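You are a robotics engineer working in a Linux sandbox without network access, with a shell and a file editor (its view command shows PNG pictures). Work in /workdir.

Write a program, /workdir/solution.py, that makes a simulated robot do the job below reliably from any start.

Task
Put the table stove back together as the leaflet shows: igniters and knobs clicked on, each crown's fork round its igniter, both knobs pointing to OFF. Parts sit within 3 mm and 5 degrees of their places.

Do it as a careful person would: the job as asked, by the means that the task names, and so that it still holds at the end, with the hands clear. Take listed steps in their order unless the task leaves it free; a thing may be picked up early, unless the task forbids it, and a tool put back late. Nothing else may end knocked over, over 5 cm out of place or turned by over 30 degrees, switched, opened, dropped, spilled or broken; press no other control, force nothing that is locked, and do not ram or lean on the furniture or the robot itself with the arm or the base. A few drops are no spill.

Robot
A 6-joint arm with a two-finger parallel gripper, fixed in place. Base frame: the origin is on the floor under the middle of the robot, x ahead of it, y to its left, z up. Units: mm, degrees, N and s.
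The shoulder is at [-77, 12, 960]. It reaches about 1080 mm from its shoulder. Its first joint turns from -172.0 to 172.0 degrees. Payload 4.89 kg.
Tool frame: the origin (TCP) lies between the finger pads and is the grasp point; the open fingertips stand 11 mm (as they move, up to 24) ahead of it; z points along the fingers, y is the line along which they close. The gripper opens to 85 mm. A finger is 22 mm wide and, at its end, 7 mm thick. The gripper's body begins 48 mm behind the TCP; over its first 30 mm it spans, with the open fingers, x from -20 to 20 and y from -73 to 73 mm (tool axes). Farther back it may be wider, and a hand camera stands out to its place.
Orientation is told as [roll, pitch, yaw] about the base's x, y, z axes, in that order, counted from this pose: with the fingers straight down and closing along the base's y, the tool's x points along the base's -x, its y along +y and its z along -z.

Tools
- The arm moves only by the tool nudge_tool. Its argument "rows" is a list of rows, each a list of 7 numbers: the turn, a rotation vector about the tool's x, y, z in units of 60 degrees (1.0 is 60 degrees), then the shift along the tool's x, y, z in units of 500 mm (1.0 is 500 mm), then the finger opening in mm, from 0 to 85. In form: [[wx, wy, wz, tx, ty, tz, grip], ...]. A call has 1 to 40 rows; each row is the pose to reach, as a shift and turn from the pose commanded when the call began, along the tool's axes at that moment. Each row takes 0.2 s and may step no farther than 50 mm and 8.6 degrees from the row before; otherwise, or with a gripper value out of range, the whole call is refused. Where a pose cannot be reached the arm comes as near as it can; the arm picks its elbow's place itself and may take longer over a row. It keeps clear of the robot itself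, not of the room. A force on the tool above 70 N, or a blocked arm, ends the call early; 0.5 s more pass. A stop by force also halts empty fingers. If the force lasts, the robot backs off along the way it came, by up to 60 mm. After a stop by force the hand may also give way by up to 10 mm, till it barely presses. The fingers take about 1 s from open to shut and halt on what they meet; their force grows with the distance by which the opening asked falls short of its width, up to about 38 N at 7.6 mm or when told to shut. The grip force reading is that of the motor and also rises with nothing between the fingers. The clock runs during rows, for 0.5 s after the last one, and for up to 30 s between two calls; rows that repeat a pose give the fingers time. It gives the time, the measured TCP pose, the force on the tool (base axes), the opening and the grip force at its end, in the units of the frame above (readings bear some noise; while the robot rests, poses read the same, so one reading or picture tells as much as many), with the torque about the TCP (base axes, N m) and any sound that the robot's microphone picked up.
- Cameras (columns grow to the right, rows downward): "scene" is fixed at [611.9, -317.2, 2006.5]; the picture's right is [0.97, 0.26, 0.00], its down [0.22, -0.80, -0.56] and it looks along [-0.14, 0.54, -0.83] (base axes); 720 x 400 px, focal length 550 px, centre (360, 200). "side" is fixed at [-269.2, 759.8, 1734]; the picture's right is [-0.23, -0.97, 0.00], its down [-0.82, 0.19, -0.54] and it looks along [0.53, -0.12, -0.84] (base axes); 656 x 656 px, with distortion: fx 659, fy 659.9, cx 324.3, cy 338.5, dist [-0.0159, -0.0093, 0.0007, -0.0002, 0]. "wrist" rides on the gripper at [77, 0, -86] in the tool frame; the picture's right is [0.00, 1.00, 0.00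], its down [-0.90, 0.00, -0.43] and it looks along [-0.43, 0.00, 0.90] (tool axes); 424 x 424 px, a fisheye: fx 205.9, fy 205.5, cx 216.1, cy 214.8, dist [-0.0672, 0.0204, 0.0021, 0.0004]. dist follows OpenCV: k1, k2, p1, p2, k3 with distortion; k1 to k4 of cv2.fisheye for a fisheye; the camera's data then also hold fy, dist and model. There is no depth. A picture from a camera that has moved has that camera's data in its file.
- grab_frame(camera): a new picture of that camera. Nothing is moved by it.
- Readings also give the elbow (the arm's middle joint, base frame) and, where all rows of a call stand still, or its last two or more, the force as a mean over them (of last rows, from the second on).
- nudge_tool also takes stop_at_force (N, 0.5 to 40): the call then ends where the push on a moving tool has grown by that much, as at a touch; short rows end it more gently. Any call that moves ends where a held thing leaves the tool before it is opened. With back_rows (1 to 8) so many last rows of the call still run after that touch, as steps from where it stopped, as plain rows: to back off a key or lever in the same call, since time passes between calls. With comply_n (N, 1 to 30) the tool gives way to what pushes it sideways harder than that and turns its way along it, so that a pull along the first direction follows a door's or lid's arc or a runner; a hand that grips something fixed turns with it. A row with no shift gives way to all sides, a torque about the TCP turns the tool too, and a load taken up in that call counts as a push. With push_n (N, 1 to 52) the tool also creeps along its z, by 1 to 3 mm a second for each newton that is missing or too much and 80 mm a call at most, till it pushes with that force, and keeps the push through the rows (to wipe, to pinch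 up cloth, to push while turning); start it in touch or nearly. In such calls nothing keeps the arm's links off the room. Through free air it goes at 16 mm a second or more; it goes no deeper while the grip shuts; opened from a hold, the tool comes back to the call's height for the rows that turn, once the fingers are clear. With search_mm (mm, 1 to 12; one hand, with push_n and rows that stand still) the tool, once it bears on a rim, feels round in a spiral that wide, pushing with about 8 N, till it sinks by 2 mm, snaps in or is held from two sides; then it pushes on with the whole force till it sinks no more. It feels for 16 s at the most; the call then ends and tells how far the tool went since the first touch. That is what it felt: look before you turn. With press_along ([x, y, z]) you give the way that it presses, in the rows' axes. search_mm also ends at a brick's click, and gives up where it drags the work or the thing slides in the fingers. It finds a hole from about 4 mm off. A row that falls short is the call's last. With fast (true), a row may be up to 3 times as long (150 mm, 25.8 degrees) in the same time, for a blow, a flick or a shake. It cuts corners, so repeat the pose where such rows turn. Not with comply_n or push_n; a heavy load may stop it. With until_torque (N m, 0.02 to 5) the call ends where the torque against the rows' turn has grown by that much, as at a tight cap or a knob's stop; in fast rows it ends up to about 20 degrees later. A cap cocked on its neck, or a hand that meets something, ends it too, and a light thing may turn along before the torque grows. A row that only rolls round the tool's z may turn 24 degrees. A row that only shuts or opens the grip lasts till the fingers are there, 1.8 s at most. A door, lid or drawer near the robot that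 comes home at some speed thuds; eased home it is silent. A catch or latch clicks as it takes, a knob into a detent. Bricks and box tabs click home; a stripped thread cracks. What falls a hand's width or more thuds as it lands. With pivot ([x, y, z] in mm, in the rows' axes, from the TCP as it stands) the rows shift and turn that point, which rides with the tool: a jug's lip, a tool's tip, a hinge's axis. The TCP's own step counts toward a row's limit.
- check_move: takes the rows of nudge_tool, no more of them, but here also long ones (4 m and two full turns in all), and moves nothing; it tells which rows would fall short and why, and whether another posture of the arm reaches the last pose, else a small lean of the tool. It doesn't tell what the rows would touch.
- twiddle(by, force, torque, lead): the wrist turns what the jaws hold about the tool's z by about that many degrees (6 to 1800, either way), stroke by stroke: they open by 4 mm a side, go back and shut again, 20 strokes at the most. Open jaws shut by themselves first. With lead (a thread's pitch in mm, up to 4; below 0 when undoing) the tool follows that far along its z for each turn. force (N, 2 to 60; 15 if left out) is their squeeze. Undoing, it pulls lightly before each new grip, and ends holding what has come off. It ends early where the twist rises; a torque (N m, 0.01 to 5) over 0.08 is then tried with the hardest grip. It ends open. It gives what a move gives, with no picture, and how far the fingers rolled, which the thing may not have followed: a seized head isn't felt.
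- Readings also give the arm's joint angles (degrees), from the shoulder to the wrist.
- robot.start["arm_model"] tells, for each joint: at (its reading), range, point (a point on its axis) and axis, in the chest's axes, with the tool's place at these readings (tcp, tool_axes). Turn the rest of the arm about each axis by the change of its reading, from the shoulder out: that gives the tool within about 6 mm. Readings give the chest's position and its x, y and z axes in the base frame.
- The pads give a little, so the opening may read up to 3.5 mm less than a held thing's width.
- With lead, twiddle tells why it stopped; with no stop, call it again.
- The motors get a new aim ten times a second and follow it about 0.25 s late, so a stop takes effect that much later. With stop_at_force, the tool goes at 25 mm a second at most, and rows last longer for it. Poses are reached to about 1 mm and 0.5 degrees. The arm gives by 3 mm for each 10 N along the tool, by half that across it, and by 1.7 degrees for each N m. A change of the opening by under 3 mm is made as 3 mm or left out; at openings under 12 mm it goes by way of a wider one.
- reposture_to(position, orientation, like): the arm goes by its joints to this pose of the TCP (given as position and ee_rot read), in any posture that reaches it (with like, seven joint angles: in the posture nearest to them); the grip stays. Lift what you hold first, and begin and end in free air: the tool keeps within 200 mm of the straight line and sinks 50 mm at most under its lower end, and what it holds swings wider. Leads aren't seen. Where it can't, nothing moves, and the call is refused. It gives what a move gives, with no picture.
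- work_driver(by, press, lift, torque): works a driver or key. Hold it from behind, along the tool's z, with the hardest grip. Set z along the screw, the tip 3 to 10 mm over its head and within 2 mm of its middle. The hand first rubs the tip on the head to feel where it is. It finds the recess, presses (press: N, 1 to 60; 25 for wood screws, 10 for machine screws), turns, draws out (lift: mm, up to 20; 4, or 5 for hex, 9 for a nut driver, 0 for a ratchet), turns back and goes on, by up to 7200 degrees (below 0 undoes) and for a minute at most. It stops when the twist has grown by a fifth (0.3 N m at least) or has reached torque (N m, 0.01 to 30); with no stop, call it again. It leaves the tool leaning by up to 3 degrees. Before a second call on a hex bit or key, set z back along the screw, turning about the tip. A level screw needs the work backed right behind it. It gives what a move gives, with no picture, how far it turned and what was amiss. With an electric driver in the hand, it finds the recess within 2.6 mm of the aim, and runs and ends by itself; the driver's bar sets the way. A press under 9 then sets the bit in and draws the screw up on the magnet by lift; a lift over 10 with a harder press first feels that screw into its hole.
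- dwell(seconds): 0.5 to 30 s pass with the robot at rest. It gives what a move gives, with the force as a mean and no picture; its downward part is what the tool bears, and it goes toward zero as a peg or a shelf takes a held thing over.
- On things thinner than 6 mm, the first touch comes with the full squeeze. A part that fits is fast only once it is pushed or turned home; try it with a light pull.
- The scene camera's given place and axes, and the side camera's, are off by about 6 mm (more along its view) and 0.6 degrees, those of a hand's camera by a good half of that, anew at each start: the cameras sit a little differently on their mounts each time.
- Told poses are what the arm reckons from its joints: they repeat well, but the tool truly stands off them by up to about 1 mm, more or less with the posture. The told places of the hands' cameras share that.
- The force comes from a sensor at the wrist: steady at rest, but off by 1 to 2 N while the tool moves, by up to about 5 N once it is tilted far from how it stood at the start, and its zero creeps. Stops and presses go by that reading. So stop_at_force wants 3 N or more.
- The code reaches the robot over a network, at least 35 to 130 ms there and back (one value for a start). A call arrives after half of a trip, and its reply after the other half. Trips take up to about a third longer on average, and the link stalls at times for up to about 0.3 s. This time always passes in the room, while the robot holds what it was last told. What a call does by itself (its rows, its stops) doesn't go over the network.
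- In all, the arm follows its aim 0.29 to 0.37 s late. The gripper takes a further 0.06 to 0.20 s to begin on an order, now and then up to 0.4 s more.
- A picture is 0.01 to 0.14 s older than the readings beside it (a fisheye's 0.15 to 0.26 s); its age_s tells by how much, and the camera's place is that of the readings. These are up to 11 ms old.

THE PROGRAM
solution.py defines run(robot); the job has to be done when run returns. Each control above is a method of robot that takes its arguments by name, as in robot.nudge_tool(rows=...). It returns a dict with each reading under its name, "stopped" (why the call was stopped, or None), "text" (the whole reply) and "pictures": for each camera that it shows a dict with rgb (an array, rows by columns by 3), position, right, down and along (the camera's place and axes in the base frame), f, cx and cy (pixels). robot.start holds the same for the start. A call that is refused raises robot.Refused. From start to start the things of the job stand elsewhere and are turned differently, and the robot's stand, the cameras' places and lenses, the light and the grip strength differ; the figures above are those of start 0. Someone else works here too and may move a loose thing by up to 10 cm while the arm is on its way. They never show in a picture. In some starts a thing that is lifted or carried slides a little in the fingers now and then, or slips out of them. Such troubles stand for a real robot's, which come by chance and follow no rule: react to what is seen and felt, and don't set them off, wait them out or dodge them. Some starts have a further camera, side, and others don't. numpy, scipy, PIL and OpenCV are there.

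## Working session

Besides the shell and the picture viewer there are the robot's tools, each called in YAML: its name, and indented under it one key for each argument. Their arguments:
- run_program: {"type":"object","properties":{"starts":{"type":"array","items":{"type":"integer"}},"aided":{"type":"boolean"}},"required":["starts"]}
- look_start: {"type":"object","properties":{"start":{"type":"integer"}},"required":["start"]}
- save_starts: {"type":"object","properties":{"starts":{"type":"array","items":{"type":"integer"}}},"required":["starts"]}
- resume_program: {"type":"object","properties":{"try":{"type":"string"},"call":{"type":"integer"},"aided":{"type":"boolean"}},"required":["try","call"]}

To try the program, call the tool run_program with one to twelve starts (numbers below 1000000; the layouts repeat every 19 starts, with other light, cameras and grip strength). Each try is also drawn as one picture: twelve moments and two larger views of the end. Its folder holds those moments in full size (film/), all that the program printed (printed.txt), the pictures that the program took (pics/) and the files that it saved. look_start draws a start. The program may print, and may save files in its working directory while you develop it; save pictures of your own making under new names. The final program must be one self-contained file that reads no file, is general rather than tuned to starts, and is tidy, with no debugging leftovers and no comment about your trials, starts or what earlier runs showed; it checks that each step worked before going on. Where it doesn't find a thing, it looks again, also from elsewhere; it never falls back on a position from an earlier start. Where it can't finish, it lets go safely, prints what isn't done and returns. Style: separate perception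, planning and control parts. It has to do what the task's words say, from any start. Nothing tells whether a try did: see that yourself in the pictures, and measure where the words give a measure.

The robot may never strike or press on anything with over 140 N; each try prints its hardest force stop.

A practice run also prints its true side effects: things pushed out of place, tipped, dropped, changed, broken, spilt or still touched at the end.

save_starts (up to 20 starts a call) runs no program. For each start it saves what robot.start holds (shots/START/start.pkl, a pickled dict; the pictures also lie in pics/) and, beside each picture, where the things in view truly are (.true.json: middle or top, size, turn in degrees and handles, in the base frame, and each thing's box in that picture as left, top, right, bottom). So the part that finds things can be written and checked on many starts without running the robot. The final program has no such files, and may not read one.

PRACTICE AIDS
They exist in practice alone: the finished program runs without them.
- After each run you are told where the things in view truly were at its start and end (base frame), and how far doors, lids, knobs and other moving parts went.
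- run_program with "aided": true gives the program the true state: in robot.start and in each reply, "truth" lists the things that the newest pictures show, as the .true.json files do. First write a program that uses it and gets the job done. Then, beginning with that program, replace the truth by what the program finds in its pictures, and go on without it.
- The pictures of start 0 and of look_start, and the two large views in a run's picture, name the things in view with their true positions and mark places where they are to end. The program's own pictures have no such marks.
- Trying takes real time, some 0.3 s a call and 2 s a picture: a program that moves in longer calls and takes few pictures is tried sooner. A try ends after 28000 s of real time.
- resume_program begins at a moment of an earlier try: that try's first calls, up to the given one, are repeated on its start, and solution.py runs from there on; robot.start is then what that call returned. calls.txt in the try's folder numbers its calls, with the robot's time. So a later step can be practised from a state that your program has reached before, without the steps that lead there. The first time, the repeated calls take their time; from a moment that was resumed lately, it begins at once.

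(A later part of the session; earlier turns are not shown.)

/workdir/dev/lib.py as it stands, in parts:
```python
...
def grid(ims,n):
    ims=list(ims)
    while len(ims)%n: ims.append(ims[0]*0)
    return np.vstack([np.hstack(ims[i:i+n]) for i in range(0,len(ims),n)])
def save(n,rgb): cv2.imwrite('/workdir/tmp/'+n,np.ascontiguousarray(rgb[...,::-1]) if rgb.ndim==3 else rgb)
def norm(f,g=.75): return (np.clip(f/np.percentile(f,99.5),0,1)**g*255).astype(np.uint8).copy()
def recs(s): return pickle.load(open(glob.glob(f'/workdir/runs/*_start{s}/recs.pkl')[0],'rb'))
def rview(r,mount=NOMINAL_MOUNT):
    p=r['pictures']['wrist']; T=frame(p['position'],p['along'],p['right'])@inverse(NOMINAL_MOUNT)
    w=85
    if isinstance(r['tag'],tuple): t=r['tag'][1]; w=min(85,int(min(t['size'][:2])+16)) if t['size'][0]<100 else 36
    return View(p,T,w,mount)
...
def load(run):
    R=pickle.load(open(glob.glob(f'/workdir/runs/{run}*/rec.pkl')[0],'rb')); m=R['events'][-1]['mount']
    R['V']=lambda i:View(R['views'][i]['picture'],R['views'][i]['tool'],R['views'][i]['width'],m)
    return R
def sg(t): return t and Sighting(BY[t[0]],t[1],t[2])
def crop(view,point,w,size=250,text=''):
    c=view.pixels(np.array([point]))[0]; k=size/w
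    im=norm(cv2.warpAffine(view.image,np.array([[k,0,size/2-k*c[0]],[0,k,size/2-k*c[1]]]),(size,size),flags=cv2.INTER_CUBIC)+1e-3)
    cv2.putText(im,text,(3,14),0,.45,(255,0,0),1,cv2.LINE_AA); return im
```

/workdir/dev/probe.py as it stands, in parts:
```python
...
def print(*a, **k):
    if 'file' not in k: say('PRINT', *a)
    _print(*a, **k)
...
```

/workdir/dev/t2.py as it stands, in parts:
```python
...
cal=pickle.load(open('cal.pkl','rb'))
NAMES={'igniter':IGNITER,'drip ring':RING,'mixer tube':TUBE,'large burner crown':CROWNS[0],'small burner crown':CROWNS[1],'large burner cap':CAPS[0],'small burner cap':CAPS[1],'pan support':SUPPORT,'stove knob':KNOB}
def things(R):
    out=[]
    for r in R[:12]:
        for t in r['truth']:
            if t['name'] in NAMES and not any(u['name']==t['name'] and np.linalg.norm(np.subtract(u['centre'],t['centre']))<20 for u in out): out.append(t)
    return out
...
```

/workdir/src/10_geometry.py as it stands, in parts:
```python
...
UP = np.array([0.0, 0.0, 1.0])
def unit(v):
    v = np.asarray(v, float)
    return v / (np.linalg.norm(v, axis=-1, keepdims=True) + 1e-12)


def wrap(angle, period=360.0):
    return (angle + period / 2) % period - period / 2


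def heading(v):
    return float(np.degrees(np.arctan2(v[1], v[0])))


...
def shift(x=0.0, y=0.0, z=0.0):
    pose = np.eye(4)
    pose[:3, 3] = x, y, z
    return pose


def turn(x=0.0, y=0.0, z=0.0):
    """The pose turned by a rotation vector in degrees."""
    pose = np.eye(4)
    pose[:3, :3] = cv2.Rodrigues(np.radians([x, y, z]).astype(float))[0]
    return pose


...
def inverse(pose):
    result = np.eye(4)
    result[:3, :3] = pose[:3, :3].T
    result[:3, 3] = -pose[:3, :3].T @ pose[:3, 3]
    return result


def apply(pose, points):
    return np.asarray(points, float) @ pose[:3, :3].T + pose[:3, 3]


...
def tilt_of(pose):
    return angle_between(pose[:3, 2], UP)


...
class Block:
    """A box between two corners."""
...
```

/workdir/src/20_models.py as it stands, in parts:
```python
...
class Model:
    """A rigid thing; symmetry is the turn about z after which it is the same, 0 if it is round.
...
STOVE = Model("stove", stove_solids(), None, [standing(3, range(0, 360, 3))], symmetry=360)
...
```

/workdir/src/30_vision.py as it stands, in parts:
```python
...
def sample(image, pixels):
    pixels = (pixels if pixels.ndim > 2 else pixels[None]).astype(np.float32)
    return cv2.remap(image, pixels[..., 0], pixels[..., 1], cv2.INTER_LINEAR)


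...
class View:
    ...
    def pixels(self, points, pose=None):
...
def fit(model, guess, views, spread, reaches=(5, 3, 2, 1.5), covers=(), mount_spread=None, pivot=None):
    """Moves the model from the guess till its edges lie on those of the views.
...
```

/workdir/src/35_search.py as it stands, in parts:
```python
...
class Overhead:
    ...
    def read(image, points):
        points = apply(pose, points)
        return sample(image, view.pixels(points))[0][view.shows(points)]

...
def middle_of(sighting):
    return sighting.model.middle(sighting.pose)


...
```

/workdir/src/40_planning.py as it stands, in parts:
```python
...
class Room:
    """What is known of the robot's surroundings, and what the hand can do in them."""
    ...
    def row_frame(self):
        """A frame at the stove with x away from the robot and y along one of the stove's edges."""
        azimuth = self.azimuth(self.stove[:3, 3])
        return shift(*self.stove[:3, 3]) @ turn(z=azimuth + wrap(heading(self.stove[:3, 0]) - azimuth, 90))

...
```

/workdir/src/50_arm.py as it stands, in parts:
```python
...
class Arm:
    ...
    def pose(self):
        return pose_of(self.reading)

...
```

View /workdir/tmp/a.png

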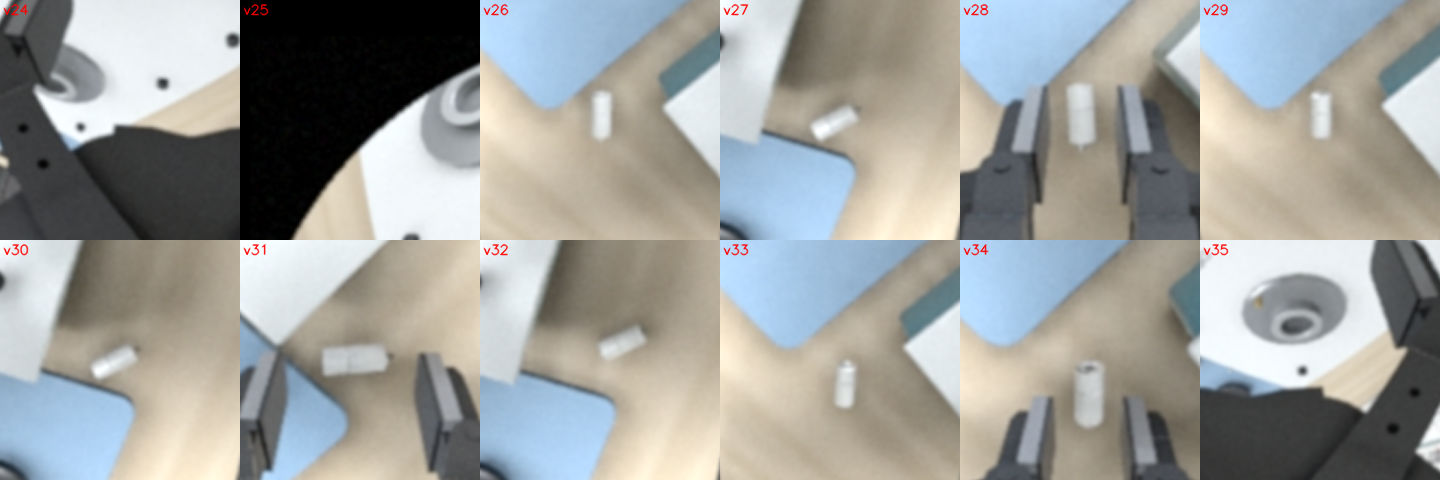

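```bash
cd /workdir/dev && cat > t34.py <<'E'
__name__='x'; exec(open('t2.py').read())
for s in range(19,38):
    R=recs(s); room=Room(np.array([60,0,960.])); room.stove=cal[s][1]; F=room.row_frame(); seen={}
    for r in R:
        for t in r['truth']:
            if t['name'] not in NAMES and t['name'] not in('table stove',): seen[t['name']]=t
    print(s,round(heading(F[:3,0])),' | '.join(f"{n[:12]} {apply(inverse(F),t['centre']).round().astype(int).tolist()} {t['size']} {round(wrap(t['yaw']-heading(F[:3,0])))}" for n,t in seen.items() if 'board' in n or 'mat' in n))
print(seen.keys())
E
python3 t34.py
```

```text
19 45 blue drying  [15, -359, -52] [280.0, 340.0, 16.0] -90 | grey drying  [16, 360, -52] [280.0, 340.0, 16.0] -90
20 45 blue drying  [14, -360, -53] [280.0, 340.0, 16.0] -90 | grey drying  [15, 360, -53] [280.0, 340.0, 16.0] -90
21 45 blue drying  [14, -360, -52] [280.0, 340.0, 16.0] -90 | grey drying  [15, 360, -52] [280.0, 340.0, 16.0] -90
22 45 blue drying  [15, -359, -52] [280.0, 340.0, 16.0] -90 | grey drying  [14, 361, -52] [280.0, 340.0, 16.0] -90
23 45 blue drying  [15, -360, -52] [280.0, 340.0, 16.0] -90 | grey drying  [14, 359, -52] [280.0, 340.0, 16.0] -90
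24 45 blue drying  [15, -361, -52] [280.0, 340.0, 16.0] -90 | grey drying  [15, 359, -52] [280.0, 340.0, 16.0] -90
25 45 blue drying  [16, -360, -52] [280.0, 340.0, 16.0] -90 | grey drying  [16, 360, -52] [280.0, 340.0, 16.0] -90
26 45 grey drying  [14, 361, -52] [280.0, 340.0, 16.0] -90 | blue drying  [15, -360, -52] [280.0, 340.0, 16.0] -90
27 45 blue drying  [15, -360, -52] [280.0, 340.0, 16.0] -90 | grey drying  [15, 360, -52] [280.0, 340.0, 16.0] -90
28 45 blue drying  [15, -360, -52] [280.0, 340.0, 16.0] -90 | grey drying  [14, 360, -52] [280.0, 340.0, 16.0] -90
29 50 blue drying  [-22, -376, -53] [280.0, 340.0, 16.0] -95 | grey drying  [39, 342, -53] [280.0, 340.0, 16.0] -95
30 45 grey drying  [15, 359, -52] [280.0, 340.0, 16.0] -90 | blue drying  [16, -361, -52] [280.0, 340.0, 16.0] -90
31 45 blue drying  [16, -360, -52] [280.0, 340.0, 16.0] -90 | grey drying  [15, 359, -52] [280.0, 340.0, 16.0] -90
32 45 blue drying  [14, -361, -53] [280.0, 340.0, 16.0] -90 | grey drying  [15, 359, -53] [280.0, 340.0, 16.0] -90
33 45 grey drying  [16, 361, -52] [280.0, 340.0, 16.0] -90 | blue drying  [15, -360, -52] [280.0, 340.0, 16.0] -90
34 0 blue drying  [15, -360, -53] [280.0, 340.0, 16.0] -90 | grey drying  [15, 360, -53] [280.0, 340.0, 16.0] -90
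35 45 blue drying  [15, -359, -53] [280.0, 340.0, 16.0] -90 | grey drying  [15, 361, -53] [280.0, 340.0, 16.0] -90
36 45 blue drying  [15, -359, -51] [280.0, 340.0, 16.0] -90 | grey drying  [14, 361, -51] [280.0, 340.0, 16.0] -90
37 45 blue drying  [16, -360, -52] [280.0, 340.0, 16.0] -90 | grey drying  [15, 361, -52] [280.0, 340.0, 16.0] -90
dict_keys(['blue drying board', 'table stove leaflet', 'grey drying board'])
```

```bash
cd /workdir/dev && cat > t35.py <<'E'
__name__='x'; exec(open('t2.py').read())
MAT=Model('mat',[Block([-170,-140,0],[170,140,8],spacing=8)],None,[],symmetry=360)
ims=[]
for s in range(19,38):
    R=recs(s); room=Room(np.array([60,0,960.])); m,room.stove=cal[s]; F=room.row_frame(); V=[rview(r,m) for r in [R[1]]+R[8:12]]
    tr={t['name']:t for r in R for t in r['truth'] if 'board' in t['name']}; line=[]
    for side,n in ((1,'grey'),(-1,'blue')):
        t=tr[n+' drying board']; t0=time.time()
        r=fit(MAT,F@shift(15,side*360,-60),V,[25,25,.5,.05,.05,4],(14,10,7,5,3,2,1.5),[(STOVE,room.stove)])
        line.append(f"{(r.pose[:2,3]-t['centre'][:2]).round(1)} {wrap(heading(r.pose[:3,0])-t['yaw'],90):.1f} {r.support}")
        P=shift(*t['centre'])@turn(z=t['yaw']+90)
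        for g in things(R):
            if g['name']=='igniter' and g['tilt']==0 and np.abs(apply(inverse(P),g['centre'])[:2]).max()<170: line.append(f"peg {n} {apply(inverse(P),g['centre']).round()}")
    print(s,' | '.join(line))
E
python3 t35.py
```

```text
19 [-0.9 -1.6] -0.1 [0.43 0.55 0.64 0.49 0.44] | [ 1.5 -1.1] 0.2 [0.56 0.66 0.68 0.49 0.7 ]
20 [-0.4 -0.3] 0.1 [0.39 0.4  0.52 0.47 0.49] | [ 1.5 -0.4] 0.0 [0.56 0.59 0.59 0.3  0.17] | peg blue [66. 95. 14.]
21 [-0.2 -0.6] 0.0 [0.47 0.45 0.71 0.51 0.59] | [ 1.2 -0.7] -0.0 [0.68 0.66 0.65 0.61 0.65]
22 [16.5 15.2] -0.4 [0.34 0.33 0.23 0.47 0.37] | [16.4 14.1] -0.0 [0.39 0.51 0.48 0.44 0.41]
23 [0.3 1.3] -0.1 [0.37 0.29 0.31 0.35 0.36] | [ 0.9 -0.1] 0.0 [0.42 0.65 0.62 0.43 0.47]
24 [-1.4 -0.8] 0.0 [0.33 0.35 0.35 0.45 0.48] | [0.9 0. ] 0.0 [0.51 0.62 0.64 0.41 0.4 ]
25 [15.9 16.1] -0.0 [0.37 0.41 0.36 0.49 0.45] | [-14.7  13.3] 0.0 [0.29 0.35 0.33 0.3  0.44]
26 [17.  16.7] -0.2 [0.33 0.32 0.2  0.46 0.42] | [ 1.  -0.7] -0.2 [0.54 0.59 0.63 0.35 0.06]
27 [ 0.  -0.6] 0.1 [0.4  0.36 0.19 0.48 0.51] | [-15.9  16.1] -0.6 [0.28 0.33 0.31 0.17 0.1 ]
28 [-3.7 -4.5] -0.0 [0.39 0.44 0.43 0.45 0.42] | [ 0.2 -0.7] -0.0 [0.52 0.57 0.57 0.43 0.16]
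29 [ 0.7 -0.8] -0.1 [0.49 0.59 0.18 0.32 0.42] | [ 0.5 -0.8] 0.0 [0.67 0.61 0.66 0.65  nan] | peg blue [66. 95. 14.]
30 [-1.2 -0.4] -0.1 [0.41 0.54 0.63 0.49 0.45] | peg grey [ 66. -95.  14.] | [-19.4  17.9] -0.0 [0.28 0.34 0.3  0.34 0.42]
31 [-0.9 -0.4] -0.1 [0.37 0.56 0.71 0.5  0.46] | [-0.7 -0.9] -0.2 [0.54 0.51 0.51 0.54 0.59]
32 [ 12.9 -15.5] 1.7 [0.27 0.36 0.06 0.25 0.23] | [1.3 1.2] 0.2 [0.45 0.59 0.57 0.23 0.33]
33 [-0.6 -1.2] -0.0 [0.39 0.54 0.67 0.4  0.49] | [-0.2 -1.1] 0.1 [0.55 0.57 0.56 0.56 0.68]
34 [ 0.4 -0.7] 0.0 [0.3  0.35 0.06 0.54 0.5 ] | [ 0.6 20. ] 0.1 [0.35 0.45 0.41 0.41 0.42] | peg blue [66. 95. 14.]
35 [ 1.4 -0.4] 0.2 [0.37 0.35 0.31 0.51 0.5 ] | [-0.  -0.9] -0.1 [0.52 0.43 0.58 0.45 0.36]
36 [ 0.5 -0.9] -0.2 [0.31 0.46 0.6  0.5  0.4 ] | [-13.8  14.2] -0.1 [0.37 0.41 0.41 0.37 0.37]
37 [ 0.2 -1.6] -0.1 [0.46 0.5  0.64 0.56 0.56] | [-16.2  14.8] 0.0 [0.36 0.41 0.41 0.34 0.29]
```

```bash
cd /workdir/dev && cat > t35.py <<'E'
__name__='x'; exec(open('t2.py').read())
MATS=Model('mats',[Block([-155,s*220,0],[185,s*500,8],spacing=8) for s in (-1,1)],None,[],symmetry=360)
for s in range(19,38):
    R=recs(s); room=Room(np.array([60,0,960.])); m,room.stove=cal[s]; F=room.row_frame(); V=[rview(r,m) for r in [R[1]]+R[8:12]]
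    tr={t['name']:t for r in R for t in r['truth'] if 'board' in t['name']}; t0=time.time(); res=[]
    c=np.mean([t['centre'] for t in tr.values()],0)
    for yaw,x,y in product((0,5,-5),(0,14,-14),(0,14,-14)):
        r=fit(MATS,F@turn(z=yaw)@shift(x,y,-60),V,[8,8,.5,.05,.05,2],(6,4,3,2,1.5),[(STOVE,room.stove)])
        res.append((np.nanmean(r.support),np.linalg.norm((apply(r.pose,[15,0,0])-c)[:2])))
    res=np.array(res); print(s,'first',res[0],'best',res[res[:,0].argmax()],'bestfalse',res[res[:,1]>5,0].max().round(2),round(time.time()-t0,1))
E
python3 t35.py
```

```text
19 first [0.55 1.4 ] best [0.55 1.4 ] bestfalse 0.33 3.1
20 first [0.49 0.58] best [0.49 0.58] bestfalse 0.36 3.4
21 first [0.59 0.77] best [0.59 0.77] bestfalse 0.29 3.2
22 first [0.51 1.33] best [0.51 1.32] bestfalse 0.41 3.2
23 first [0.45 0.84] best [0.45 0.84] bestfalse 0.28 3.1
24 first [0.5 0.2] best [0.5 0.2] bestfalse 0.37 3.1
25 first [0.46 0.83] best [0.46 0.83] bestfalse 0.36 3.2
26 first [0.5  0.77] best [0.5  0.77] bestfalse 0.36 3.1
27 first [0.49 0.47] best [0.49 0.47] bestfalse 0.31 3.2
28 first [0.47 0.78] best [0.47 0.78] bestfalse 0.28 2.9
29 first [0.24 5.68] best [0.53 1.07] bestfalse 0.41 3.3
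30 first [0.51 1.03] best [0.51 1.06] bestfalse 0.36 3.2
31 first [0.54 0.77] best [0.54 0.77] bestfalse 0.33 3.0
32 first [0.42 1.53] best [0.42 1.53] bestfalse 0.35 3.0
33 first [0.51 1.2 ] best [0.51 1.22] bestfalse 0.3 3.1
34 first [0.55 1.12] best [0.55 1.12] bestfalse 0.27 3.0
35 first [0.51 1.17] best [0.52 1.17] bestfalse 0.38 2.8
36 first [0.52 1.28] best [0.52 1.28] bestfalse 0.29 3.1
37 first [0.56 1.46] best [0.56 1.47] bestfalse 0.37 3.0
```

```bash
cd /workdir/dev && cat > t36.py <<'E'
exec(open('lib.py').read())
def blob(pose,view):
    """centre-surround on the end that faces the camera"""
    eye=apply(inverse(pose),view.eye); end=25*(eye[2]>12); side=unit(np.cross(eye,UP)); other=np.cross(side,UP)
    g=np.arange(-3,3.1,.5); C=np.array([[0,0,end+z]+x*side for x in g for z in np.arange(-4,4.1,.5)])
    I=[sample(view.image,view.pixels(apply(pose,C+k*side)))[0].sum(1) for k in (0,-3.8,3.8)]
    return (1-I[0]/np.minimum(I[1],I[2])).max()
ims=[]
for run in ['015_start39','015_start41','015_start45','015_start48','017_start64','017_start61','017_start68','017_start57','017_start59','017_start67']:
    R=load(run)
    for e in R['events']:
        if e['kind']=='ends':
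            print(run,'ends',[round(float(blob(e['sighting'][1],R['V'](i))),2) for i in (e['last']-1,e['last'])])
        if e['kind']=='examine' and e['result'] and e['result'][0]=='igniter' and tilt_of(e['result'][1])<20:
            p=middle_of(sg(e['result']))
            for i in e['views'][:2]:
                T=[t for t in R['views'][i]['truth'] if t['name']=='igniter' and np.linalg.norm(p-t['centre'])<6]
                if T and T[0]['tilt'] in (0,180): v=R['V'](i); ims.append(crop(v,p,50,150,f"{T[0]['tilt']} {blob(e['result'][1],v):.2f}"))
save('a.png',grid(ims,10)); print(len(ims))
E
python3 t36.py
```

```text
015_start39 ends [0.13, 0.71]
015_start41 ends [0.64, 0.22]
015_start41 ends [0.79, 0.2]
015_start45 ends [0.69, 0.18]
015_start48 ends [0.67, 0.2]
017_start64 ends [0.58, 0.15]
017_start64 ends [0.72, 0.11]
017_start64 ends [0.65, 0.08]
017_start61 ends [0.62, 0.17]
017_start61 ends [0.18, 0.7]
017_start68 ends [0.22, 0.84]
017_start57 ends [0.27, 0.73]
017_start57 ends [0.69, 0.25]
017_start59 ends [0.24, 0.69]
017_start59 ends [0.65, 0.1]
017_start67 ends [0.67, 0.19]
42
```

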